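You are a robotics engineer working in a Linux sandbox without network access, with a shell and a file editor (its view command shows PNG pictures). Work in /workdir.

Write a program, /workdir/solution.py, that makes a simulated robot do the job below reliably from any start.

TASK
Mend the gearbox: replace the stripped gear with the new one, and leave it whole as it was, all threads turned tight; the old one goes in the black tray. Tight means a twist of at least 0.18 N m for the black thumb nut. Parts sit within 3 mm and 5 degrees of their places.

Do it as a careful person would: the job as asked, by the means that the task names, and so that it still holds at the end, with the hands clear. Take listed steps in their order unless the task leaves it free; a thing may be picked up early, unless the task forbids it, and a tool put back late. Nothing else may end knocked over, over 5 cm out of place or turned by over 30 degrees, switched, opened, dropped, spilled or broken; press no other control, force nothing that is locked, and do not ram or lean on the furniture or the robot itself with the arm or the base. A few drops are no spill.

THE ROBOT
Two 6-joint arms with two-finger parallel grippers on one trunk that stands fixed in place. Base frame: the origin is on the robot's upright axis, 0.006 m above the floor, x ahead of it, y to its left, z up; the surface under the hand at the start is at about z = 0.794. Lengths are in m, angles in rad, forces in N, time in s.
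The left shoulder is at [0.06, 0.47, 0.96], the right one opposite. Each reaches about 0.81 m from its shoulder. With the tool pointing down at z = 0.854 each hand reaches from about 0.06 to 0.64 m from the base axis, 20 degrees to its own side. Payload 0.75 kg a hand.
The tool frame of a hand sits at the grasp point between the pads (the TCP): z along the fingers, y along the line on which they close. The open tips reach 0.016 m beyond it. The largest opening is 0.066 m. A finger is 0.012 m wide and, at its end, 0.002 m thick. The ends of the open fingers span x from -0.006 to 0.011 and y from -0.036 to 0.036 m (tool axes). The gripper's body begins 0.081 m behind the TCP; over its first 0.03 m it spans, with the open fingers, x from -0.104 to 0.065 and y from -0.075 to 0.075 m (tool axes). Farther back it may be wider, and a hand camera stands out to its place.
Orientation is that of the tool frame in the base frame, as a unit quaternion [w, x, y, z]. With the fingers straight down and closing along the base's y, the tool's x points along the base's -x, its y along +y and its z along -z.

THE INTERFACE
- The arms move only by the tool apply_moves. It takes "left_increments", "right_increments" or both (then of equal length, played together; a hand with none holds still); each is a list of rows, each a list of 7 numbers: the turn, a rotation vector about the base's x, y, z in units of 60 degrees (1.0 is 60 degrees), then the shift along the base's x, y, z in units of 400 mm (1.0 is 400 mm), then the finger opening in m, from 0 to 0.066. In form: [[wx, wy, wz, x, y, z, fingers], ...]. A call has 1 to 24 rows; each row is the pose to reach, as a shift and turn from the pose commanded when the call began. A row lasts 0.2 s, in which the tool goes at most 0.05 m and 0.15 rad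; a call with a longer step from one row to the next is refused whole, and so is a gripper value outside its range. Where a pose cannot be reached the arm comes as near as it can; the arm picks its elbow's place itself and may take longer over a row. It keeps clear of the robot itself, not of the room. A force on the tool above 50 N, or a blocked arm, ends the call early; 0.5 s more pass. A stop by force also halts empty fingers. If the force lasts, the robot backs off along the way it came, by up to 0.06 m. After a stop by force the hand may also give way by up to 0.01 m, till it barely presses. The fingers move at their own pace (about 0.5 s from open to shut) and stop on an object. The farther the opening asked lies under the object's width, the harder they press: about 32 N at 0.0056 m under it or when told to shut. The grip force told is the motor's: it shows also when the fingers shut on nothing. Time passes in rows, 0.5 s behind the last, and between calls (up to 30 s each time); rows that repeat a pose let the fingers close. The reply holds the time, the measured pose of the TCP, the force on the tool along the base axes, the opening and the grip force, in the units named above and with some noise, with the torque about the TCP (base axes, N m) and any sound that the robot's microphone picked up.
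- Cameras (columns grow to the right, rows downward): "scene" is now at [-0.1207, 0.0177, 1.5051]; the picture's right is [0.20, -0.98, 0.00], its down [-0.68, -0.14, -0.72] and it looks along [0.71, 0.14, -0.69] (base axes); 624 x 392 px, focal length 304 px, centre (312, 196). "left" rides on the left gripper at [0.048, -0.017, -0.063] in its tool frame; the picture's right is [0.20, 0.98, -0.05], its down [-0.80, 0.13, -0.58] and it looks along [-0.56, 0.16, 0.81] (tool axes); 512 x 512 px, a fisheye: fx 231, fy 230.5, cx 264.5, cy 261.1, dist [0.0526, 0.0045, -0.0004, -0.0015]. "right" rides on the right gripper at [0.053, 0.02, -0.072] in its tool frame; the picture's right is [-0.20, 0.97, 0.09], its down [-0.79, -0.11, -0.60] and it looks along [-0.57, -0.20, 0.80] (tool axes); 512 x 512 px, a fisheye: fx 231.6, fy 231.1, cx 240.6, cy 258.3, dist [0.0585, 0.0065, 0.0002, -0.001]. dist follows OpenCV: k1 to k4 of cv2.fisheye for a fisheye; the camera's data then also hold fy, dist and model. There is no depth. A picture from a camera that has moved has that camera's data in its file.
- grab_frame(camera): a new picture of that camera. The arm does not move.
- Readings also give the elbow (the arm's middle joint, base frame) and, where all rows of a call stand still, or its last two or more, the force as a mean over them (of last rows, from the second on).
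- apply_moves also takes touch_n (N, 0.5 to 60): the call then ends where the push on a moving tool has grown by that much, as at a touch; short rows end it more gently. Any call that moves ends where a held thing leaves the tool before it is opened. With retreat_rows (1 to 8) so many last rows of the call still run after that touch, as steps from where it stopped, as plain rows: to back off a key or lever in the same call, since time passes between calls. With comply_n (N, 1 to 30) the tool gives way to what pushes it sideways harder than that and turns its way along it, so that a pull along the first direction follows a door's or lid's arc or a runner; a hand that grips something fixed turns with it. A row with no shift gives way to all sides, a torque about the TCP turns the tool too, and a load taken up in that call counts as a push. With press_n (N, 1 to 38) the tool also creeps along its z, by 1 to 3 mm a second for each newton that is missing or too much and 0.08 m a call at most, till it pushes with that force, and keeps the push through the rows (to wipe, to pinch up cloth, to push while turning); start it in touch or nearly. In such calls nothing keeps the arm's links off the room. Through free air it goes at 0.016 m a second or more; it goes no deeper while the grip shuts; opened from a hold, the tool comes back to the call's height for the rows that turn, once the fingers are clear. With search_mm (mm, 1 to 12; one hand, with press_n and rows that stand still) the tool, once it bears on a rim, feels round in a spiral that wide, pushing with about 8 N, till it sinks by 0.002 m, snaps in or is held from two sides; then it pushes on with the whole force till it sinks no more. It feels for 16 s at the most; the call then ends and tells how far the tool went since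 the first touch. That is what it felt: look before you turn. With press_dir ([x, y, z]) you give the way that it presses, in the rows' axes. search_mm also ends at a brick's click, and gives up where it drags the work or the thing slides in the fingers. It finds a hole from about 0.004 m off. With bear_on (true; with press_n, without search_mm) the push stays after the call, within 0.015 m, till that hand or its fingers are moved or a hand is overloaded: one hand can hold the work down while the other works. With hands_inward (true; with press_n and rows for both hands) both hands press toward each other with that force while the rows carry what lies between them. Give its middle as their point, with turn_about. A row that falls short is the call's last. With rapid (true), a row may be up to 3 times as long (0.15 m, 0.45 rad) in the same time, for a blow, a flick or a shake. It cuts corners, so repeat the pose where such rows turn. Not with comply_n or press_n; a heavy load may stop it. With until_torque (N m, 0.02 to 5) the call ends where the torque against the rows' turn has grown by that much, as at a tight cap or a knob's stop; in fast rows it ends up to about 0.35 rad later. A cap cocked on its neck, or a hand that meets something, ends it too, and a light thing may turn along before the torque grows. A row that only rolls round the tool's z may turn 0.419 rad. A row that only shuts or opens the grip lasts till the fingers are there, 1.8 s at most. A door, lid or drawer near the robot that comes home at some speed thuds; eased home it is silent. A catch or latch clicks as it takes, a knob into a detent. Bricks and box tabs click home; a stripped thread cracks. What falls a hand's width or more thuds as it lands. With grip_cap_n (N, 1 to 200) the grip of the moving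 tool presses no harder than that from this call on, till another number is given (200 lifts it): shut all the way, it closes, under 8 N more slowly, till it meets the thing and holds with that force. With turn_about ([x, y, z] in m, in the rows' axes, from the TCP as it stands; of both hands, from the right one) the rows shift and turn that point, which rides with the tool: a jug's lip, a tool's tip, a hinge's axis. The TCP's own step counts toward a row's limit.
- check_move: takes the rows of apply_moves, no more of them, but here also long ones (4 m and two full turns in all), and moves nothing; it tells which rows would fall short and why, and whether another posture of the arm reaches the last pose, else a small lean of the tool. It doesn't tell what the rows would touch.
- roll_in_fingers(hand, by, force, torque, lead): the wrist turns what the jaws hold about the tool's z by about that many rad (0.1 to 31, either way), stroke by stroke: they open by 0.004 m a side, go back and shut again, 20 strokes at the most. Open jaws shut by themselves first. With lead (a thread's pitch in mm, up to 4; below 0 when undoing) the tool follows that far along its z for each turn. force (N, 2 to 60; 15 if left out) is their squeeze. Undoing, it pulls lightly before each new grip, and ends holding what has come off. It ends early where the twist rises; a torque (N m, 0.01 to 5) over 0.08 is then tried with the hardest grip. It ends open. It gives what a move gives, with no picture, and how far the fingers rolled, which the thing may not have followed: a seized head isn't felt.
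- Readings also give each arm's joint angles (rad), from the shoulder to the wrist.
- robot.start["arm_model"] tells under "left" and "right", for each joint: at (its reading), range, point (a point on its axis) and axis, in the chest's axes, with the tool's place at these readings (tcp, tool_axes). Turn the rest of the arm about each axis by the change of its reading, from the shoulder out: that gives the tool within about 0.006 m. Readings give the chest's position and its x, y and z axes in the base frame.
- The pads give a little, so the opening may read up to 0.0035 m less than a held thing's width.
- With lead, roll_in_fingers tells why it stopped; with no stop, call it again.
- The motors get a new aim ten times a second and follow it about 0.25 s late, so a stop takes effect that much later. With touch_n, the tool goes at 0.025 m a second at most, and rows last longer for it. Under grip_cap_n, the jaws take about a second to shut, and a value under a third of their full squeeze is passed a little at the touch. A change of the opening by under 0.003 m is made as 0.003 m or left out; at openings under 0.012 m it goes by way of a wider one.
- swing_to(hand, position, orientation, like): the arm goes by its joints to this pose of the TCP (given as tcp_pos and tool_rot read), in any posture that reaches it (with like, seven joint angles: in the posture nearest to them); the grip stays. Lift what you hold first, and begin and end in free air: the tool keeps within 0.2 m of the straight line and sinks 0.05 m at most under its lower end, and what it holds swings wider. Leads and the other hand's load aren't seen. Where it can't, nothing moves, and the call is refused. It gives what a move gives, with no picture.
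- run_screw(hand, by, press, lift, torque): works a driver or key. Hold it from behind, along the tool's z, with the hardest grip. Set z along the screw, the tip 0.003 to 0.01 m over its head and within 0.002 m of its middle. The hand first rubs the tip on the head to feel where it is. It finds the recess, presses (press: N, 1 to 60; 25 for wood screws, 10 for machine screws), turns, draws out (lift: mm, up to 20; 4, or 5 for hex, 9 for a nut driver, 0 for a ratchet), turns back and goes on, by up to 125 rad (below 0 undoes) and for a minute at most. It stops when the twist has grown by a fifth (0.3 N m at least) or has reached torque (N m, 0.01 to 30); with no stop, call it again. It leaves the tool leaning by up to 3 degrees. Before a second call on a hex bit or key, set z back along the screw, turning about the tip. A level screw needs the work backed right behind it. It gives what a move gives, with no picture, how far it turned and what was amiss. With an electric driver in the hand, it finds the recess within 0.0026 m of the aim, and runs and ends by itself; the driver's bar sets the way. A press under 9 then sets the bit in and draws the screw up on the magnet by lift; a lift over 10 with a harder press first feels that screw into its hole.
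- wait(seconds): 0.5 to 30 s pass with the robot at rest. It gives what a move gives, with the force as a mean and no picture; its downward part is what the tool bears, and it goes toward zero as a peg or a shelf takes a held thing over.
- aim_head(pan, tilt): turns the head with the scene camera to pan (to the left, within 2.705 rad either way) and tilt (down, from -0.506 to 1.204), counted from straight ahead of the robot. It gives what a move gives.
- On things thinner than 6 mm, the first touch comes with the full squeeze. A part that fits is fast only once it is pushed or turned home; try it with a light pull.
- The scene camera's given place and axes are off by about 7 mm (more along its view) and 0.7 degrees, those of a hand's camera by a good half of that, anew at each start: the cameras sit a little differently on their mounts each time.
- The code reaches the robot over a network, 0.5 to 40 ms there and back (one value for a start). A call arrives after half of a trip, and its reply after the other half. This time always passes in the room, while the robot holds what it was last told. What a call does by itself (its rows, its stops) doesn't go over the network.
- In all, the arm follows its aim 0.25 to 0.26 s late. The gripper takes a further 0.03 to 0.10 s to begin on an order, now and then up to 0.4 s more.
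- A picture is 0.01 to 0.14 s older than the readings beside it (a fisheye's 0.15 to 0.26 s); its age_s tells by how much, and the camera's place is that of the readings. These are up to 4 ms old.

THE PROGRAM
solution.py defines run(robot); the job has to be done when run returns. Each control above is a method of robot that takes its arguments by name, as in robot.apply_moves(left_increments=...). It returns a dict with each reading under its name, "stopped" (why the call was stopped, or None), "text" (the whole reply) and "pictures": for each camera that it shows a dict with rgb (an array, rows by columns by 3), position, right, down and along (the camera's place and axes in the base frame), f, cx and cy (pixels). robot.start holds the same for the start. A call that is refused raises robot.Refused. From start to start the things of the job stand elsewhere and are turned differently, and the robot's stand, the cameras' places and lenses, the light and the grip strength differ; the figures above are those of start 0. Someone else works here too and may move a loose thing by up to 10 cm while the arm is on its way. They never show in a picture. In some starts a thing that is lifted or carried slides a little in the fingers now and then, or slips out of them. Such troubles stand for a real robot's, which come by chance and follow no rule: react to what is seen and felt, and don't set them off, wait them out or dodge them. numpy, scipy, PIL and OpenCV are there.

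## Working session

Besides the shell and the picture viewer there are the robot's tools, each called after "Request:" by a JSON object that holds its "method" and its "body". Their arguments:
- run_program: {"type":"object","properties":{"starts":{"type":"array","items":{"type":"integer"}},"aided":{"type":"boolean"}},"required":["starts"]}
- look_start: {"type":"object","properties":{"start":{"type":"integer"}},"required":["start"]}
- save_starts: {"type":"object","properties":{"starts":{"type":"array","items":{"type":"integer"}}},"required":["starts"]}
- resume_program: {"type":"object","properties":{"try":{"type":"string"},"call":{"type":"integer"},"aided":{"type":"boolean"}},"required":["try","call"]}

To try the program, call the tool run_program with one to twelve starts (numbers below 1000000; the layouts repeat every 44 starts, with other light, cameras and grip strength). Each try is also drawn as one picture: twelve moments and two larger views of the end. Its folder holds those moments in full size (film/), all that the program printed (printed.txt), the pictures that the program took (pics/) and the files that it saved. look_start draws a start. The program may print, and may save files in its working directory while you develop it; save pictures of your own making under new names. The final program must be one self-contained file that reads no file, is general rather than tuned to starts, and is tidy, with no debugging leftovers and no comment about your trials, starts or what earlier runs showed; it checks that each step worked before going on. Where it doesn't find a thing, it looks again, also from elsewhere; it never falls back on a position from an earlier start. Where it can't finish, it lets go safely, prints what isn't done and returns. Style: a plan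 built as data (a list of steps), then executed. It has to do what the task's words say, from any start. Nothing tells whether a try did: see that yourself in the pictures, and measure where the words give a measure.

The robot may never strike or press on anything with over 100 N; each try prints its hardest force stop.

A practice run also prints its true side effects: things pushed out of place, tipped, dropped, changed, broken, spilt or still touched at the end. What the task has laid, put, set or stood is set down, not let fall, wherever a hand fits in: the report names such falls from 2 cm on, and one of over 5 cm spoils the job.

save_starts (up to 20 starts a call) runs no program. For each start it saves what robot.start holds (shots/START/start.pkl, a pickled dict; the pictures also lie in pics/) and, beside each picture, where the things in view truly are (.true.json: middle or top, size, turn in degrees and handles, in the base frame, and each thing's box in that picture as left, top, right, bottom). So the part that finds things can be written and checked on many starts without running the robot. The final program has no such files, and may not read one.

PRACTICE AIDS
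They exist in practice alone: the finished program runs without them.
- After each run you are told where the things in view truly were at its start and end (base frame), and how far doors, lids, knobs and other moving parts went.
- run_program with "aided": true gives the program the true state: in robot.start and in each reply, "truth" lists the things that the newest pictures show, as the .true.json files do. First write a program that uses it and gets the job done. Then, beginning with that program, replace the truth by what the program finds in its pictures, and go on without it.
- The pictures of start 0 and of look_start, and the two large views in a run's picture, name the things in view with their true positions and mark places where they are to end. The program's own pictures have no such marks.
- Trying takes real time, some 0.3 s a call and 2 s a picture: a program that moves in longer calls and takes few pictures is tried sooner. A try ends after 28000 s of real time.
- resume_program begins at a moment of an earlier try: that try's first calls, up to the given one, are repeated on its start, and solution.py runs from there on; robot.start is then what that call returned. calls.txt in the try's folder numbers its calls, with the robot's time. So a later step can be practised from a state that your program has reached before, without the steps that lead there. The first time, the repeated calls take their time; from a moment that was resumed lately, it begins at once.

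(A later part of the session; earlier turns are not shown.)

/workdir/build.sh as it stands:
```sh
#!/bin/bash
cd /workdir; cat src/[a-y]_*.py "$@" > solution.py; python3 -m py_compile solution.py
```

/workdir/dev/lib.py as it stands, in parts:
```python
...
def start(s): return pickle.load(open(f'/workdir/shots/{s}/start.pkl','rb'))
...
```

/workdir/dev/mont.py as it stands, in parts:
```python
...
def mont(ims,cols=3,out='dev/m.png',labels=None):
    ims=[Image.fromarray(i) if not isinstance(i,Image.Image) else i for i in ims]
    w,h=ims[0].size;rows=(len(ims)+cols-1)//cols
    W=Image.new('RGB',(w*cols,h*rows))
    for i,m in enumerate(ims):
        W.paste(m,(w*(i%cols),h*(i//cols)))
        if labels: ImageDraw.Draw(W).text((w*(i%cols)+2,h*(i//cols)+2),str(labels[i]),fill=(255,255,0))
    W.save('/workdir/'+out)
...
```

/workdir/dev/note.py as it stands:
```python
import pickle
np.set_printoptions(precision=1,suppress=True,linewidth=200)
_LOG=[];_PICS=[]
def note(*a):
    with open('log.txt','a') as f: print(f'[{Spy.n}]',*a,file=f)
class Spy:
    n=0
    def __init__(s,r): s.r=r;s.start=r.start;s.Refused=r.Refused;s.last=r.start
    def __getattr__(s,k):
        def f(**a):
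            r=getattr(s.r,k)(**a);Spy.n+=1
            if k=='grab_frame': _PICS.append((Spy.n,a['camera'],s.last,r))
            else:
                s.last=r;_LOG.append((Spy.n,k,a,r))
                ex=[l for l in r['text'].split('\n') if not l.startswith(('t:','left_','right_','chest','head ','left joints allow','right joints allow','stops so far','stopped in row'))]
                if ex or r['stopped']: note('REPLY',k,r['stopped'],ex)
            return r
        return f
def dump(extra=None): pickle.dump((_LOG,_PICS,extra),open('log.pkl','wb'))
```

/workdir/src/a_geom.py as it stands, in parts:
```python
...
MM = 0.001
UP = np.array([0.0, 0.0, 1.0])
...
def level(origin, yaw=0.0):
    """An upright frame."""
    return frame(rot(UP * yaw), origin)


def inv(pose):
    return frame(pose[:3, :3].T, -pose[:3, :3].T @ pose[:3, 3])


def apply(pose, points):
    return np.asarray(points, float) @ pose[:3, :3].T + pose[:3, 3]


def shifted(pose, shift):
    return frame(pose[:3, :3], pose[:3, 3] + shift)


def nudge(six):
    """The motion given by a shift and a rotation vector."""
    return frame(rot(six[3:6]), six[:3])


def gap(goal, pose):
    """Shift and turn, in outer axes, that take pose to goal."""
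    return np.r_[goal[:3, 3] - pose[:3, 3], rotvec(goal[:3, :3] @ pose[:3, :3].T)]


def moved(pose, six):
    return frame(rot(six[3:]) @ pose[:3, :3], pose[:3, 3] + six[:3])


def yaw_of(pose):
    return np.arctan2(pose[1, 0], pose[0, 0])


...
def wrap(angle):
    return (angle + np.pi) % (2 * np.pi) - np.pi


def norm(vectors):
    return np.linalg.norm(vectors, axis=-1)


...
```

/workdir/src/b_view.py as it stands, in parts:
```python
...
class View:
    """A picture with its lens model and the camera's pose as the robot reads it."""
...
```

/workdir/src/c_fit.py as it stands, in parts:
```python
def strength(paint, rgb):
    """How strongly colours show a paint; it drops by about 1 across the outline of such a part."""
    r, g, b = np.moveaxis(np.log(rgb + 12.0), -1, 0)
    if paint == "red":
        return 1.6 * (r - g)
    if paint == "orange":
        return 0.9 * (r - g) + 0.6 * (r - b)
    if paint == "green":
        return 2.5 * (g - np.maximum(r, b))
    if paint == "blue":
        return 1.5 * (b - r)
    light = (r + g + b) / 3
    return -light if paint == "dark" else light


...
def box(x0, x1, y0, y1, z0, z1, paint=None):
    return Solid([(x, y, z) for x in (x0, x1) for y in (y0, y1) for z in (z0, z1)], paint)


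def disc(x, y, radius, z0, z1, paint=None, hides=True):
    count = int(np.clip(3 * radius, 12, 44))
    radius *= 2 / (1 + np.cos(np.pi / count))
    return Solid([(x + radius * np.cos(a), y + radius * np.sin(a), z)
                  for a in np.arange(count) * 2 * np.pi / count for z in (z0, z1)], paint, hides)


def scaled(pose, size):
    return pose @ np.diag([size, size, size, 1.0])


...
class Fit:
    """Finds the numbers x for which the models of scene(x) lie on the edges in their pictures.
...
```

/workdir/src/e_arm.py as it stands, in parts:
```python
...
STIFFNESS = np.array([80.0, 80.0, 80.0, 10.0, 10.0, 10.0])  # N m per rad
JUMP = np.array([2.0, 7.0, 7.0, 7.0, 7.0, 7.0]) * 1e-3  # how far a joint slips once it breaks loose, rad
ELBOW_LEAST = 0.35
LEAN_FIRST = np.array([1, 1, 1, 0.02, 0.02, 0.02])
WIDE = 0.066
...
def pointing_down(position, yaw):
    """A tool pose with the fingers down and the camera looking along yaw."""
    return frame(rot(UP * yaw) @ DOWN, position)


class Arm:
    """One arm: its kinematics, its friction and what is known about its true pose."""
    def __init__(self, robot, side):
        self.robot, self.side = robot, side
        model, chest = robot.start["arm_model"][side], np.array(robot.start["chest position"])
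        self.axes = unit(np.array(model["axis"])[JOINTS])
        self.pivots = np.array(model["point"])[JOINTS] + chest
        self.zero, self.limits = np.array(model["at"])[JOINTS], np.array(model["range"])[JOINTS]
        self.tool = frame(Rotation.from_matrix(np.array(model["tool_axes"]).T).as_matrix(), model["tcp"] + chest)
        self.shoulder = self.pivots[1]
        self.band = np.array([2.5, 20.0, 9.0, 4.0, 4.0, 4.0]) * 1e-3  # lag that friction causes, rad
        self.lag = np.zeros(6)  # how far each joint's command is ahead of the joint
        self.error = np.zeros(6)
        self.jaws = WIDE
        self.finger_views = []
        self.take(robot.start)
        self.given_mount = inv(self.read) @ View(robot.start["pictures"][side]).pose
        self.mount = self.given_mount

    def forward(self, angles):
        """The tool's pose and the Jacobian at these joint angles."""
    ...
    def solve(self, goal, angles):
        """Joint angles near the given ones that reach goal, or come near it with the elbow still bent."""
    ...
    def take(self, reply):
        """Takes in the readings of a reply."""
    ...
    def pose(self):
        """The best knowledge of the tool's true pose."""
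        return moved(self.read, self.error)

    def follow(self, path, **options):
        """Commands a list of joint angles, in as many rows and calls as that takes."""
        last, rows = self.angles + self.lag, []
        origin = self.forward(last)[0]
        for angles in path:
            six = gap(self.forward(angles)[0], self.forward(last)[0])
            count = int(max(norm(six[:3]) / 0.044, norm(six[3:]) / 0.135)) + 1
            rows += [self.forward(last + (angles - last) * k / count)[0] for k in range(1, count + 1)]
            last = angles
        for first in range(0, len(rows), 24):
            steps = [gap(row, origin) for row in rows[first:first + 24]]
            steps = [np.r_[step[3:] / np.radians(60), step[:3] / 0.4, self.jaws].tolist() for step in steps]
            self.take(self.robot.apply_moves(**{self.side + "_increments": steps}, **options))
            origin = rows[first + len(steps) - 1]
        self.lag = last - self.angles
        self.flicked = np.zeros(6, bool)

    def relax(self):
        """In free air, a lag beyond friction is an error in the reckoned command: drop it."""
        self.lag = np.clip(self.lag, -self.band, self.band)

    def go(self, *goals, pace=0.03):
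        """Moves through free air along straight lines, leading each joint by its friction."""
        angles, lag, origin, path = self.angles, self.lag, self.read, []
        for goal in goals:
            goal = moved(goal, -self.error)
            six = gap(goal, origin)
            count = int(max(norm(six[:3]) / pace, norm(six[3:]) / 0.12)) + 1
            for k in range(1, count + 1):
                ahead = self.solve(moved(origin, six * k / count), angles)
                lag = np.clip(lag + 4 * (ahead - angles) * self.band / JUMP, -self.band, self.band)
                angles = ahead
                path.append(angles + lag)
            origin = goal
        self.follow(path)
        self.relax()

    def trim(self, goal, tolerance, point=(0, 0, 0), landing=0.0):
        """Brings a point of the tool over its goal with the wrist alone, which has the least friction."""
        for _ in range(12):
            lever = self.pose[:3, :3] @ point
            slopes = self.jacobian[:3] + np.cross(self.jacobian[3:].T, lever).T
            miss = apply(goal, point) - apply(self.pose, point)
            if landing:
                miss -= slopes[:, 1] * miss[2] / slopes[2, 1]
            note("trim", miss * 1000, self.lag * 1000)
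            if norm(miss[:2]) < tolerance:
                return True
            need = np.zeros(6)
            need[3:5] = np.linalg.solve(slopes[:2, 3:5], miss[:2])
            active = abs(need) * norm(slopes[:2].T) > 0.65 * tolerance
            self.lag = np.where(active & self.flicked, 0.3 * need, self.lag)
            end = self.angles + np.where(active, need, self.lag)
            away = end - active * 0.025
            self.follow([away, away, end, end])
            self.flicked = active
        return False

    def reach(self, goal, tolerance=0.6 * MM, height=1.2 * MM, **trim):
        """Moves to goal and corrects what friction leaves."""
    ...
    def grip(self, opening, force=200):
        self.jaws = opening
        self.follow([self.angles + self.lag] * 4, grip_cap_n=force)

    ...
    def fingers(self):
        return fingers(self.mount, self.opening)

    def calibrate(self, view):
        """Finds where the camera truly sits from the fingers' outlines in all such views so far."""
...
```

View /workdir/start0/pics/000_scene.png

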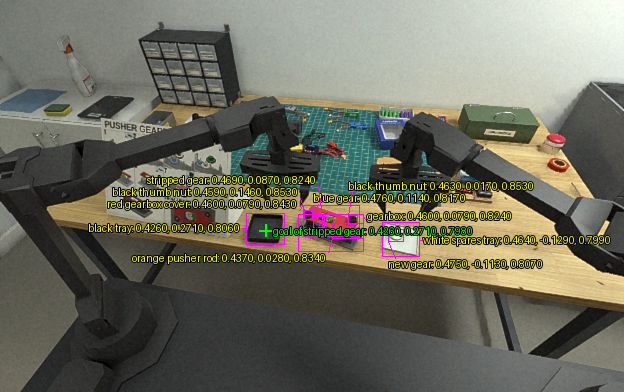

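```bash
cd /workdir && ls runs runs/008_start21 runs/008_start21/pics && cat dev/mont.py dev/reach.py && python3 dev/reach.py && python3 -c "
import json;d=json.load(open('shots/21/pics/000_scene.true.json'))
for t in d['things']: print(t)
"
```

```text
runs:
004_start1
005_start1
006_start2
006_start35
006_start39
007_start35
008_start21

runs/008_start21:
calls.txt
film
film.png
log.pkl
log.txt
pics
printed.txt
solution.py

runs/008_start21/pics:
000_left.json
000_left.png
000_right.json
000_right.png
000_scene.json
000_scene.png
005_left.json
005_left.png
008_left.json
008_left.png
020_left.json
020_left.png
024_left.json
024_left.png
028_left.json
028_left.png
032_left.json
032_left.png
036_left.json
036_left.png
040_left.json
040_left.png
063_left.json
063_left.png
070_left.json
070_left.png
073_left.json
073_left.png
087_left.json
087_left.png
090_left.json
090_left.png
094_left.json
094_left.png
098_left.json
098_left.png
101_left.json
101_left.png
121_left.json
121_left.png
128_left.json
128_left.png
131_left.json
131_left.png
134_left.json
134_left.png
156_left.json
156_left.png
176_left.json
176_left.png
179_left.json
179_left.png
183_left.json
183_left.png
186_left.json
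186_left.png
189_left.json
189_left.png
195_left.json
195_left.png
198_left.json
198_left.png
201_left.json
201_left.png
205_left.json
205_left.png
208_left.json
208_left.png
211_left.json
211_left.png
214_left.json
214_left.png
217_left.json
217_left.png
220_left.json
220_left.png
224_left.json
224_left.png
227_left.json
227_left.png
230_left.json
230_left.png
233_left.json
233_left.png
import sys,glob
from PIL import Image,ImageDraw
def mont(ims,cols=3,out='dev/m.png',labels=None):
    ims=[Image.fromarray(i) if not isinstance(i,Image.Image) else i for i in ims]
    w,h=ims[0].size;rows=(len(ims)+cols-1)//cols
    W=Image.new('RGB',(w*cols,h*rows))
    for i,m in enumerate(ims):
        W.paste(m,(w*(i%cols),h*(i//cols)))
        if labels: ImageDraw.Draw(W).text((w*(i%cols)+2,h*(i//cols)+2),str(labels[i]),fill=(255,255,0))
    W.save('/workdir/'+out)
import numpy as np,cv2
def zoom(rgb,box,k=4,gamma=0.6,grid=20,pts=None):
    x0,y0,x1,y1=box
    im=(255*(rgb[y0:y1,x0:x1]/255)**gamma).astype('uint8')
    im=cv2.resize(im,None,fx=k,fy=k,interpolation=cv2.INTER_CUBIC)
    if grid:
        for x in range((x0//grid+1)*grid,x1,grid):
            X=int((x-x0+.5)*k);cv2.line(im,(X,0),(X,6),(255,255,0));cv2.putText(im,str(x),(X-10,18),0,0.35,(255,255,0))
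            for y in range((y0//grid+1)*grid,y1,grid): cv2.circle(im,(X,int((y-y0+.5)*k)),1,(0,255,255),-1)
        for y in range((y0//grid+1)*grid,y1,grid):
            Y=int((y-y0+.5)*k);cv2.line(im,(0,Y),(6,Y),(255,255,0));cv2.putText(im,str(y),(8,Y+4),0,0.35,(255,255,0))
    for P,c in pts or []:
        for p in P:
            if np.all(np.isfinite(p)): cv2.circle(im,(int((p[0]-x0+.5)*k*8-4),int((p[1]-y0+.5)*k*8-4)),7,c,-1,cv2.LINE_AA,3)
    return im
import json,pickle,glob,numpy as np
for s in range(44):
    T={}
    for c in ['scene','left','right']:
        for t in json.load(open(f'shots/{s}/pics/000_{c}.true.json'))['things']:
            if 'centre' in t: T[t['name']]=t
    g=T['gearbox']; k=g['size'][0]/0.18
    a=np.radians(g['yaw']);R=np.array([[np.cos(a),-np.sin(a)],[np.sin(a),np.cos(a)]])
    o=f"{s:2d} k{k:.2f} yaw{g['yaw']:5.0f} z{g['foot_top_z'][0]}"
    P={n:np.array(g['centre'][:2])+R@np.array(p)*k/1000 for n,p in dict(nA=(-64,-19),nB=(60,19),cov=(0,0),rod=(55,-9.5),grn=(18,6),old=(-10,6)).items()}
    P['new']=np.array(T['new gear']['centre'][:2]);P['bin']=np.array(T['black tray']['centre'][:2])
    for n,p in P.items():
        o+=f" {n} {np.hypot(p[0]-.06,p[1]-.47)*1000:.0f}/{np.hypot(p[0]-.06,p[1]+.47)*1000:.0f}"
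    print(o)
 0 k0.99 yaw -105 z0.794 nA 514/733 nB 607/632 cov 559/679 rod 580/625 grn 573/665 old 560/691 new 716/547 bin 417/826
 1 k1.04 yaw  -90 z0.797 nA 483/667 nB 608/582 cov 547/621 rod 586/568 grn 565/609 old 543/633 new 388/716 bin 681/428
 2 k0.95 yaw  -82 z0.799 nA 474/574 nB 597/501 cov 537/534 rod 584/487 grn 555/524 old 531/545 new 396/759 bin 685/525
 3 k0.96 yaw  -62 z0.81 nA 473/746 nB 596/724 cov 536/732 rod 582/701 grn 554/729 old 530/741 new 727/583 bin 461/903
 4 k0.95 yaw  -78 z0.795 nA 454/604 nB 577/538 cov 517/567 rod 564/522 grn 535/558 old 510/578 new 407/794 bin 697/538
 5 k1.05 yaw -107 z0.799 nA 503/814 nB 583/703 cov 541/756 rod 554/698 grn 554/740 old 544/768 new 502/891 bin 700/660
 6 k1.08 yaw -102 z0.804 nA 401/811 nB 497/693 cov 447/749 rod 468/689 grn 462/732 old 448/761 new 379/901 bin 627/545
 7 k0.92 yaw  -75 z0.803 nA 496/708 nB 612/663 cov 556/682 rod 596/644 grn 573/676 old 551/692 new 528/898 bin 767/570
 8 k0.95 yaw  -81 z0.804 nA 553/507 nB 676/448 cov 616/473 rod 664/430 grn 634/465 old 609/484 new 458/693 bin 778/482
 9 k0.94 yaw -118 z0.797 nA 429/710 nB 506/593 cov 466/649 rod 480/598 grn 478/632 old 467/659 new 345/826 bin 584/489
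10 k0.92 yaw -148 z0.798 nA 616/634 nB 642/514 cov 626/572 rod 615/527 grn 630/555 old 632/580 new 479/778 bin 831/407
11 k0.97 yaw  -99 z0.796 nA 482/711 nB 585/617 cov 533/661 rod 561/609 grn 549/648 old 532/672 new 713/496 bin 339/810
12 k1.07 yaw  -49 z0.79 nA 496/689 nB 632/700 cov 566/690 rod 624/670 grn 586/693 old 556/699 new 721/571 bin 381/843
13 k0.96 yaw  -50 z0.799 nA 629/494 nB 741/520 cov 686/503 rod 740/492 grn 702/507 old 676/509 new 845/396 bin 558/717
14 k1.07 yaw -109 z0.793 nA 516/620 nB 629/502 cov 573/558 rod 603/498 grn 590/541 old 571/570 new 411/740 bin 735/448
15 k1.06 yaw  -69 z0.8 nA 460/614 nB 597/564 cov 530/584 rod 585/542 grn 550/578 old 522/596 new 366/759 bin 713/411
16 k1.08 yaw  -67 z0.796 nA 448/706 nB 587/665 cov 520/681 rod 572/641 grn 540/676 old 512/692 new 348/831 bin 669/506
17 k0.94 yaw -116 z0.804 nA 422/780 nB 488/665 cov 452/720 rod 461/668 grn 463/703 old 455/730 new 430/885 bin 583/570
18 k1.06 yaw  -98 z0.799 nA 508/630 nB 631/532 cov 570/577 rod 608/521 grn 589/563 old 567/589 new 423/729 bin 744/465
19 k0.96 yaw  -83 z0.796 nA 460/636 nB 582/564 cov 522/596 rod 565/549 grn 540/586 old 517/607 new 386/764 bin 683/440
20 k1.02 yaw -122 z0.805 nA 559/645 nB 641/522 cov 598/581 rod 613/524 grn 611/563 old 600/592 new 492/768 bin 802/454
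21 k0.97 yaw -106 z0.791 nA 444/700 nB 542/591 cov 492/643 rod 517/589 grn 507/627 old 492/654 new 692/545 bin 397/829
22 k0.93 yaw  -83 z0.797 nA 508/677 nB 623/617 cov 567/643 rod 605/600 grn 584/635 old 563/654 new 731/519 bin 383/809
23 k1.00 yaw  -84 z0.809 nA 495/636 nB 621/566 cov 560/597 rod 603/550 grn 578/588 old 554/609 new 400/746 bin 729/496
24 k0.96 yaw  -74 z0.801 nA 524/631 nB 647/590 cov 588/606 rod 633/569 grn 606/601 old 581/617 new 485/742 bin 765/441
25 k1.02 yaw  -64 z0.808 nA 410/675 nB 542/632 cov 478/650 rod 530/610 grn 497/644 old 469/661 new 690/533 bin 342/807
26 k1.03 yaw  -82 z0.795 nA 484/650 nB 614/582 cov 550/612 rod 595/564 grn 569/602 old 545/624 new 380/882 bin 715/644
27 k0.93 yaw  -48 z0.799 nA 496/629 nB 610/637 cov 555/629 rod 606/611 grn 571/631 old 545/637 new 453/784 bin 721/496
28 k1.01 yaw  -79 z0.799 nA 487/619 nB 617/556 cov 554/584 rod 601/538 grn 573/575 old 547/595 new 718/440 bin 455/755
29 k0.97 yaw  -84 z0.79 nA 444/730 nB 560/657 cov 503/690 rod 540/643 grn 520/680 old 499/702 new 667/593 bin 385/839
30 k1.00 yaw  -74 z0.798 nA 553/621 nB 682/584 cov 620/598 rod 667/561 grn 639/593 old 613/609 new 780/447 bin 473/737
31 k1.06 yaw  -95 z0.793 nA 499/560 nB 631/459 cov 567/505 rod 612/449 grn 586/491 old 561/518 new 437/709 bin 765/517
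32 k1.04 yaw -117 z0.794 nA 507/648 nB 602/524 cov 553/583 rod 574/525 grn 568/565 old 554/594 new 725/453 bin 472/838
33 k1.02 yaw  -52 z0.808 nA 434/780 nB 566/773 cov 502/773 rod 553/747 grn 521/773 old 494/782 new 401/921 bin 619/637
34 k1.07 yaw -106 z0.801 nA 564/572 nB 685/465 cov 625/515 rod 660/456 grn 643/499 old 623/527 new 538/694 bin 823/413
35 k1.04 yaw -117 z0.793 nA 493/621 nB 594/494 cov 543/555 rod 567/497 grn 558/536 old 543/565 new 413/697 bin 698/411
36 k1.01 yaw  -74 z0.808 nA 454/641 nB 584/583 cov 521/608 rod 570/564 grn 540/600 old 514/619 new 391/846 bin 715/404
37 k0.95 yaw -111 z0.795 nA 492/649 nB 587/540 cov 539/592 rod 562/539 grn 553/576 old 539/603 new 375/812 bin 732/502
38 k1.08 yaw -105 z0.801 nA 433/708 nB 543/588 cov 487/645 rod 516/585 grn 504/628 old 486/657 new 718/476 bin 391/814
39 k1.05 yaw  -89 z0.792 nA 478/605 nB 611/516 cov 546/556 rod 592/503 grn 566/544 old 540/569 new 385/751 bin 732/431
40 k1.04 yaw -120 z0.799 nA 559/688 nB 639/566 cov 597/625 rod 609/566 grn 609/607 old 600/636 new 526/852 bin 752/515
41 k0.94 yaw  -91 z0.796 nA 571/587 nB 687/519 cov 630/549 rod 669/504 grn 648/540 old 626/560 new 435/705 bin 748/397
42 k0.95 yaw  -57 z0.797 nA 432/698 nB 554/678 cov 495/685 rod 545/655 grn 513/682 old 487/694 new 422/854 bin 689/669
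43 k1.06 yaw  -36 z0.802 nA 456/691 nB 582/724 cov 520/705 rod 579/694 grn 539/710 old 509/711 new 374/863 bin 696/519
{'name': 'gearbox', 'centre': [0.374, 0.091, 0.82], 'size': [0.175, 0.082, 0.058], 'yaw': -106.0, 'tilt': 0, 'foot_top_z': [0.791, 0.849], 'box': [266, 183, 324, 214]}
{'name': 'blue gear', 'centre': [0.39, 0.125, 0.813], 'size': [0.037, 0.037, 0.017], 'yaw': -106.0, 'tilt': 0, 'foot_top_z': [0.804, 0.822]}
{'name': 'new gear', 'centre': [0.457, -0.097, 0.803], 'size': [0.037, 0.037, 0.017], 'yaw': 78.0, 'tilt': 0, 'foot_top_z': [0.795, 0.812], 'box': [345, 175, 357, 184]}
{'name': 'green gear', 'centre': [0.375, 0.072, 0.827], 'size': [0.037, 0.037, 0.017], 'yaw': -106.0, 'tilt': 0, 'foot_top_z': [0.818, 0.836]}
{'name': 'orange pusher rod', 'centre': [0.351, 0.041, 0.83], 'size': [0.09, 0.01, 0.011], 'yaw': -106.0, 'tilt': 0, 'foot_top_z': [0.825, 0.836], 'box': [296, 191, 323, 202]}
{'name': 'red gearbox cover', 'centre': [0.374, 0.091, 0.839], 'size': [0.148, 0.056, 0.005], 'yaw': -106.0, 'tilt': 0, 'foot_top_z': [0.837, 0.841], 'box': [270, 176, 319, 202]}
{'name': 'black thumb nut', 'centre': [0.373, 0.156, 0.85], 'size': [0.024, 0.024, 0.014], 'yaw': -175.0, 'tilt': 0, 'foot_top_z': [0.843, 0.857], 'box': [270, 181, 278, 189]}
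{'name': 'black thumb nut', 'centre': [0.376, 0.03, 0.849], 'size': [0.024, 0.024, 0.014], 'yaw': 24.0, 'tilt': 0, 'foot_top_z': [0.842, 0.855], 'box': [309, 183, 317, 191]}
{'name': 'stripped gear', 'centre': [0.382, 0.098, 0.82], 'size': [0.037, 0.037, 0.017], 'yaw': -106.0, 'tilt': 0, 'foot_top_z': [0.811, 0.829], 'box': [287, 186, 297, 196]}
{'name': 'black tray', 'top': [0.41, 0.282, 0.795], 'size': [0.087, 0.087], 'yaw': -18.0}
{'name': 'white spares tray', 'centre': [0.459, -0.081, 0.796], 'size': [0.099, 0.099, 0.01], 'yaw': -81.0, 'tilt': 0, 'foot_top_z': [0.791, 0.8], 'box': [331, 167, 363, 192]}
{'name': 'black tray', 'centre': [0.41, 0.282, 0.803], 'size': [0.095, 0.095, 0.024], 'yaw': -18.0, 'tilt': 0, 'foot_top_z': [0.791, 0.815], 'box': [221, 169, 259, 199]}
{'name': 'dart magazine', 'centre': [0.701, -0.03, 0.805], 'size': [0.091, 0.116, 0.022], 'yaw': -93.0, 'tilt': 0, 'foot_top_z': [0.794, 0.816], 'box': [322, 119, 344, 144]}
```

```bash
cd /workdir && python3 -c "
import sys;sys.path.insert(0,'dev')
from mont import *
mont([Image.open(f'runs/008_start21/pics/{n}_left.png') for n in ['005','008','020','024','028','032']],3)
"; head -30 runs/008_start21/calls.txt | cut -c1-150; python3 -c "
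import pickle;s=pickle.load(open('/workdir/shots/21/start.pkl','rb'))
print(s['arm_model']['left']);print(s['arm_model']['right']);print(s['text'])"
```

```text
1 2.4 s apply_moves
2 5.6 s apply_moves
3 6.6 s wait
4 6.6 s grab_frame
5 7.4 s apply_moves
6 8.4 s wait
7 8.4 s grab_frame
8 9.7 s apply_moves
9 10.5 s apply_moves
10 11.2 s apply_moves
11 12.5 s apply_moves
12 13.8 s apply_moves
13 15.2 s apply_moves
14 16.5 s apply_moves
15 17.8 s apply_moves
16 18.9 s wait
17 18.9 s grab_frame
18 21.6 s apply_moves
19 22.7 s wait
20 22.7 s grab_frame
21 68.0 s roll_in_fingers
22 69.0 s wait
23 69.0 s grab_frame
24 158.2 s roll_in_fingers
25 159.3 s wait
26 159.3 s grab_frame
27 162.9 s apply_moves
28 163.8 s apply_moves
29 164.8 s wait
30 164.8 s grab_frame
{'at': [0.86533, 0.06178, 0.00017, 1.37706, 0.0, 1.71444, 0.86324], 'range': [[-3.05433, 3.05433], [-1.81514, 1.22173], [0.0, 0.0], [0.03491, 3.10669], [-3.05433, 3.05433], [-1.8326, 2.19911], [-3.05433, 3.05433]], 'point': [[0.06, 0.47, -0.048], [0.06, 0.47, 0.0], [0.06, 0.47, 0.0], [0.1106, 0.4106, 0.2957], [0.2391, 0.2597, 0.3221], [0.3034, 0.1842, 0.3352], [0.3026, 0.1852, 0.2305]], 'axis': [[0.0, 0.0, -1.0], [0.7613, 0.6484, 0.0], [0.0, 0.0, 0.0], [0.7613, 0.6484, 0.0], [-0.6428, 0.7547, -0.1316], [0.7613, 0.6484, -0.0001], [0.0076, -0.0088, 0.9999]], 'slides': [False, False, False, False, False, False, False], 'tcp': [0.302, 0.186, 0.1355], 'tool_axes': [[-1.0, 0.0013, 0.0068], [0.0013, 1.0, 0.0088], [-0.0068, 0.0088, -0.9999]]}
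{'at': [0.97232, 0.61628, 0.0, 0.83706, 0.00052, 1.70257, 0.96848], 'range': [[-3.05433, 3.05433], [-1.81514, 1.22173], [0.0, 0.0], [0.03491, 3.10669], [-3.05433, 3.05433], [-1.8326, 2.19911], [-3.05433, 3.05433]], 'point': [[0.06, -0.47, -0.0481], [0.06, -0.47, 0.0], [0.06, -0.47, 0.0], [0.1851, -0.2866, 0.2104], [0.297, -0.1225, 0.2338], [0.3529, -0.0404, 0.2455], [0.352, -0.0417, 0.1408]], 'axis': [[0.0, 0.0, 1.0], [-0.8262, 0.5634, 0.0], [0.0, 0.0, 0.0], [-0.8262, 0.5634, 0.0], [0.5595, 0.8205, 0.1171], [-0.8262, 0.5633, 0.0004], [-0.0085, -0.0116, -0.9999]], 'slides': [False, False, False, False, False, False, False], 'tcp': [0.3513, -0.0428, 0.0458], 'tool_axes': [[-1.0, -0.0031, 0.0077], [-0.0032, 0.9999, -0.0116], [-0.0077, -0.0116, -0.9999]]}
t: 0.0
left_tcp_pos: [0.302, 0.1861, 1.0956]
left_tool_rot: [-0.004, 0.001, 1.0, 0.004]
left_contact_force: [-0.3, 0.1, -0.6]
left_moment: [-0.02, -0.05, -0.01]
left_opening: 0.066
left_grip_force: 0.1
left_joint angles: [0.866, 0.061, 0.0, 1.377, 0.0, 1.714, 0.864]
left_elbow: [0.1111, 0.4111, 1.256]
right_tcp_pos: [0.3515, -0.0429, 1.0056]
right_tool_rot: [-0.003, -0.002, 1.0, -0.006]
right_contact_force: [-0.4, -0.3, 0.0]
right_moment: [0.01, 0.04, 0.0]
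right_opening: 0.066
right_grip_force: 0.0
right_joint angles: [0.972, 0.616, 0.0, 0.838, 0.0, 1.702, 0.969]
right_elbow: [0.185, -0.2868, 1.17]
chest position: [-0.0, -0.0002, 0.96]
chest axes: [[1.0, -0.0002, 0.0], [0.0002, 1.0, 0.0], [0.0, 0.0, 1.0]]
head pan, tilt: [0.063, 0.955]
```

View /workdir/dev/m.png

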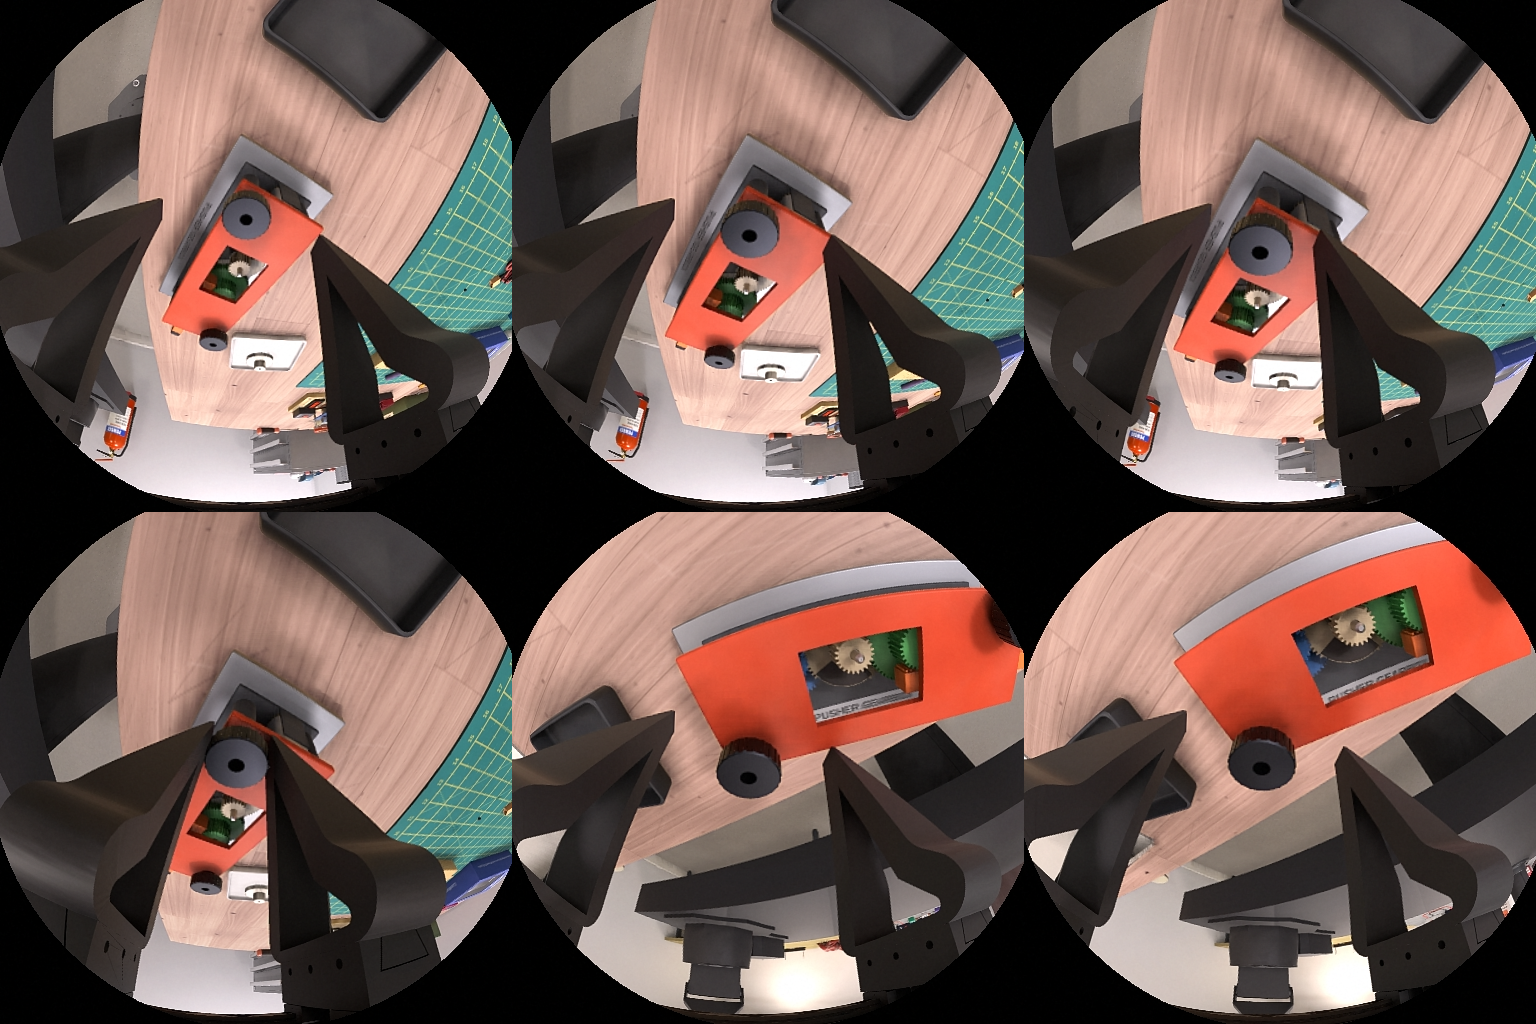

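```bash
cd /workdir && python3 - <<'E'
s=open('src/e_arm.py').read()
a=s.index('    def follow(');b=s.index('    def trim(')
s=s[:a]+'''    def follow(self, path, **options):
        """Commands a list of joint angles, in as many rows and calls as that takes; False if stopped."""
        last, rows = self.angles + self.lag, []
        origin = self.forward(last)[0]
        for angles in path:
            change = angles - last
            six = self.forward(last + change / 2)[1] @ change
            count = int(max(norm(six[:3]) / 0.044, norm(six[3:]) / (0.135 if change[:5].any() else 0.4))) + 1
            rows += [self.forward(last + change * k / count)[0] for k in range(1, count + 1)]
            last = angles
        self.flicked = np.zeros(6, bool)
        for first in range(0, len(rows), 24):
            steps = [gap(row, origin) for row in rows[first:first + 24]]
            steps = [np.r_[step[3:] / np.radians(60), step[:3] / 0.4, self.jaws].tolist() for step in steps]
            self.take(self.robot.apply_moves(**{self.side + "_increments": steps}, **options))
            if self.reply["stopped"] or "out of reach" in self.reply["text"]:
                self.lag, self.excess = np.zeros(6), np.zeros(6)
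                return False
            origin = rows[first + len(steps) - 1]
        self.lag = last - self.angles
        return True

    def relax(self):
        """In free air, a lag beyond the least friction is friction too: leave it out of the reckoning."""
        whole = self.lag + self.excess
        self.excess = np.clip(whole - np.clip(self.lag, -self.band, self.band), -EXCESS_MOST, EXCESS_MOST)
        self.lag = whole - self.excess

    def go(self, *goals, pace=0.03):
        """Moves through free air along straight lines, leading each joint by its friction."""
        angles, lag, path = self.angles, self.lag, []
        for goal in goals:
            end = self.solve(moved(goal, -self.error), angles)
            roll = np.clip(wrap(end[5]), -ROLL_MOST, ROLL_MOST)
            origin = self.forward(angles)[0]
            six = gap(self.forward(np.r_[end[:5], angles[5]])[0], origin)
            count = int(max(norm(six[:3]) / pace, norm(six[3:]) / 0.12)) + 1
            straight = angles
            for k, turned in enumerate(np.linspace(angles[5], roll, count + 1)[1:], 1):
                straight = self.solve(moved(origin, six * k / count), straight)
                ahead = np.r_[straight[:5], turned]
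                lag = np.clip(lag + 4 * (ahead - angles) * self.band / JUMP, -self.band, self.band)
                angles = ahead
                path.append(angles + lag)
        self.follow(path)
        self.relax()

    def roll(self, angle, **options):
        """Turns the last joint alone to this angle."""
        return self.follow([np.r_[(self.angles + self.lag)[:5], angle]], **options)

    def push(self, force):
        """Bears down with about this many newtons beyond friction; below zero it pulls up."""
        lag = -force * self.jacobian[2] / STIFFNESS
        lag[1] -= np.sign(force * self.jacobian[2, 1]) * self.band[1]
        self.follow([self.angles + lag] * 2)

'''+s[b:]
s=s.replace("ELBOW_LEAST = 0.35\n","EXCESS_MOST = np.array([8.0, 30.0, 20.0, 16.0, 16.0, 16.0]) * 1e-3\nELBOW_LEAST = 0.35\nROLL_MOST = 2.98\n")
s=s.replace("        self.error = np.zeros(6)\n","        self.excess = np.zeros(6)\n        self.error = np.zeros(6)\n")
open('src/e_arm.py','w').write(s)
s=open('src/c_fit.py').read()
s=s.replace('return -light if paint == "dark" else light','return -light if paint in ("dark", "black") else light')
open('src/c_fit.py','w').write(s)
E
cat > dev/exp3.py <<'E'
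def cover(a=-34,b=14.5,c=-16,d=16,L=76,W=29,t=5):
    return [box(-L,a,-W,W,52-t,52,'red'),box(b,L,-W,W,52-t,52,'red'),box(a,b,-W,c,52-t,52,'red'),box(a,b,d,W,52-t,52,'red')]
NUT=[disc(0,0,12.5,4.7,14,'black'),disc(0,0,3.1,13.99,14,'black',False)];C=cover()
def run(robot):
    robot=Spy(robot)
    try: main(robot)
    finally: dump((robot.start,EXTRA))
EXTRA={}
def main(robot):
    import os;print(os.getcwd(),os.path.exists('/workdir/runs/008_start21/log.pkl'))
    T={t['name']:t for t in robot.start['truth'] if 'centre' in t}
    g=T['gearbox'];G=level((*g['centre'][:2],g['foot_top_z'][0]),np.radians(g['yaw']));k=(g['size'][0]+T['red gearbox cover']['size'][0])/.332
    A={s:Arm(robot,s) for s in('left','right')}
    for h,a in A.items():
        f=a.calibrate(View(robot.start['pictures'][h]));note(h,f.x*1000,f.support,f.share)
    a=A['left'];A['right'].go(pointing_down([0.22,-0.27,1.05],0))
    Gs=scaled(G,k);yaw=yaw_of(G);EXTRA.update(G=G,k=k,mount=a.mount,err={})
    def at(x,y,z,w): return pointing_down(apply(Gs,np.array([x,y,z])*MM),yaw+w)
    nuts=[(-64,-19),(60,19)]
    def tr(): note([(t['name'][:9],t['centre'],t['yaw'],t['tilt']) for t in _PICS[-1][-1]['truth'] if t['name'] in('gearbox','black thumb nut','red gearbox cover')])
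    def look():
        v=a.look();EXTRA['err'][Spy.n]=(a.read,a.error.copy(),a.opening);return v
    def see():
        v=look();R=a.read
        def scene(x):
            B=inv(moved(R,x)@a.mount)@Gs
            return [(v,[(C,B)]+[(NUT,B@level((n[0]*MM,n[1]*MM,.0525))) for n in nuts]+a.fingers(),1)]
        f=Fit(scene,[.01]*3+[.08]*3,(25,16,10,6,3,2) if not a.error.any() else (10,6,3,2),a.error);a.error=f.x
        note('see',f.x*1000,f.support,f.share,'excess',a.excess*1000);tr()
    def st(w): note(w,a.opening,a.pose[:3,3]*1000,a.lag*1000,a.reply['left_moment'],a.reply['left_contact_force'])
    for n,park in zip(list(nuts),[(-110,75),(-75,85)]):
        a.go(at(*n,110,0.3));see()
        a.go(at(*n,90,0.3));see()
        a.jaws=.04
        a.reach(shifted(at(*n,52,0.3),UP*.020));see()
        for i in range(9):
            a.roll(-2.9);st('back')
            a.grip(0,30 if i==0 else 15);st('held')
            a.push(-.3);a.roll(2.9);st('rolled');z=a.pose[2,3]
            a.push(-2.5);st('pulled');look();tr()
            if a.pose[2,3]-z>.004:break
            a.push(0);a.grip(.036);st('open')
        else: return
        a.go(shifted(a.pose,UP*.03));nuts.remove(n);see()
        a.go(at(*park,100,0),at(*park,30,0));look()
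        a.go(shifted(at(*park,0,0),UP*.019));a.push(1);st('down');a.push(0);a.grip(.045);look();tr()
        a.go(at(*park,110,0));a.jaws=WIDE
    for w in(1.5,-1,0):
        a.go(at(-10,0,100,w));see()
    a.reach(at(-2,0,75,0));see();a.reach(shifted(at(-2,0,49,0),UP*.008));see()
    a.grip(0,20);st('held');see()
    a.go(shifted(a.pose,UP*.012),pace=.004);st('up');look();tr()
    a.go(shifted(a.pose,UP*.02),pace=.01);st('up');look();tr()
    a.go(at(0,90,100,0),at(30,90,30,0));look()
    a.go(at(30,90,16,0));a.grip(WIDE);a.go(at(30,90,110,0));look();tr()
    for x,y,z,w,lean in[(0,0,90,0,0),(-20,0,75,0,0),(30,0,80,0,0),(70,0,85,0,0),(0,0,90,1.57,0),(40,0,80,1.57,0),(-40,0,80,1.57,0),(-30,-20,85,1.57,.5),(20,-20,85,1.57,.5),(0,0,90,3.14,0),(40,0,80,3.14,0),(-60,0,85,3.14,0),(0,0,90,1,0),(0,0,90,-1.57,0),(30,0,80,-1.57,0),(-40,0,80,-1.57,0),(0,30,85,-1.57,.4)]:
        a.go(at(x,y,z,w)@nudge([0,0,0,0,-lean,0]));look()
    tr()
E
./build.sh dev/note.py dev/exp3.py
```

```text
(no output)
```

Request:
{"method": "run_program", "body": {"starts": [21], "aided": true}}

```text
start 21: the program ran to its end; ended at 189 s after 168 calls; force stops 10, the hardest at 68 N; side effects: the hand isn't clear of pusher base; pusher nut0 was turned back after it was tightened; picture: runs/009_start21/film.png
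truly, at the start (base frame, m): gearbox middle [0.374, 0.091, 0.82], turned -106.0 degrees; blue gear middle [0.39, 0.125, 0.813], turned -106.0 degrees; new gear middle [0.457, -0.097, 0.803], turned 78.0 degrees; green gear middle [0.375, 0.072, 0.827], turned -106.0 degrees; orange pusher rod middle [0.351, 0.041, 0.83], turned -106.0 degrees; red gearbox cover middle [0.374, 0.091, 0.839], turned -106.0 degrees; black thumb nut middle [0.373, 0.156, 0.85], turned -175.0 degrees; black thumb nut middle [0.376, 0.03, 0.849], turned 24.0 degrees; stripped gear middle [0.382, 0.098, 0.82], turned -106.0 degrees; black tray top [0.41, 0.282, 0.795], turned -18.0 degrees; white spares tray middle [0.459, -0.081, 0.796], turned -81.0 degrees; black tray middle [0.41, 0.282, 0.803], turned -18.0 degrees; dart magazine middle [0.701, -0.03, 0.805], turned -93.0 degrees
truly, at the end (base frame, m): gearbox middle [0.38, 0.056, 0.82], turned -119.0 degrees; blue gear middle [0.403, 0.085, 0.813], turned -116.0 degrees; new gear middle [0.465, -0.121, 0.803], turned 78.0 degrees; green gear middle [0.377, 0.038, 0.827], turned -178.0 degrees; orange pusher rod middle [0.344, 0.011, 0.83], turned -120.0 degrees; red gearbox cover middle [0.38, 0.056, 0.839], turned -119.0 degrees; black thumb nut middle [0.394, 0.12, 0.85], turned 94.0 degrees; black thumb nut middle [0.368, -0.004, 0.849], turned 76.0 degrees; stripped gear middle [0.39, 0.062, 0.82], turned -118.0 degrees; black tray top [0.41, 0.282, 0.795], turned -18.0 degrees; white spares tray middle [0.469, -0.107, 0.796], turned -82.0 degrees; black tray middle [0.41, 0.282, 0.803], turned -18.0 degrees; dart magazine middle [0.701, -0.03, 0.805], turned -93.0 degrees; black banana plug middle [0.748, 0.229, 0.807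], turned -1.0 degrees; balance charger middle [0.733, 0.268, 0.808], turned -91.0 degrees; red banana plug middle [0.762, 0.229, 0.807], turned -1.0 degrees
truly, parts that move: charge current dial turns from 0 (shut) to 250 (open) degrees: 34.9 at the start, 34.9 to 34.9 on the way, 34.9 at the end; upper feed lip turns from 0 (shut) to 10 (open) degrees: -0 at the start, -0 to -0 on the way, -0 at the end; magazine follower slides from 0 (shut) to 68 (open) mm: -0 at the start, -0 to -0 on the way, -0 at the end
/workdir/runs/009_start21 True
```

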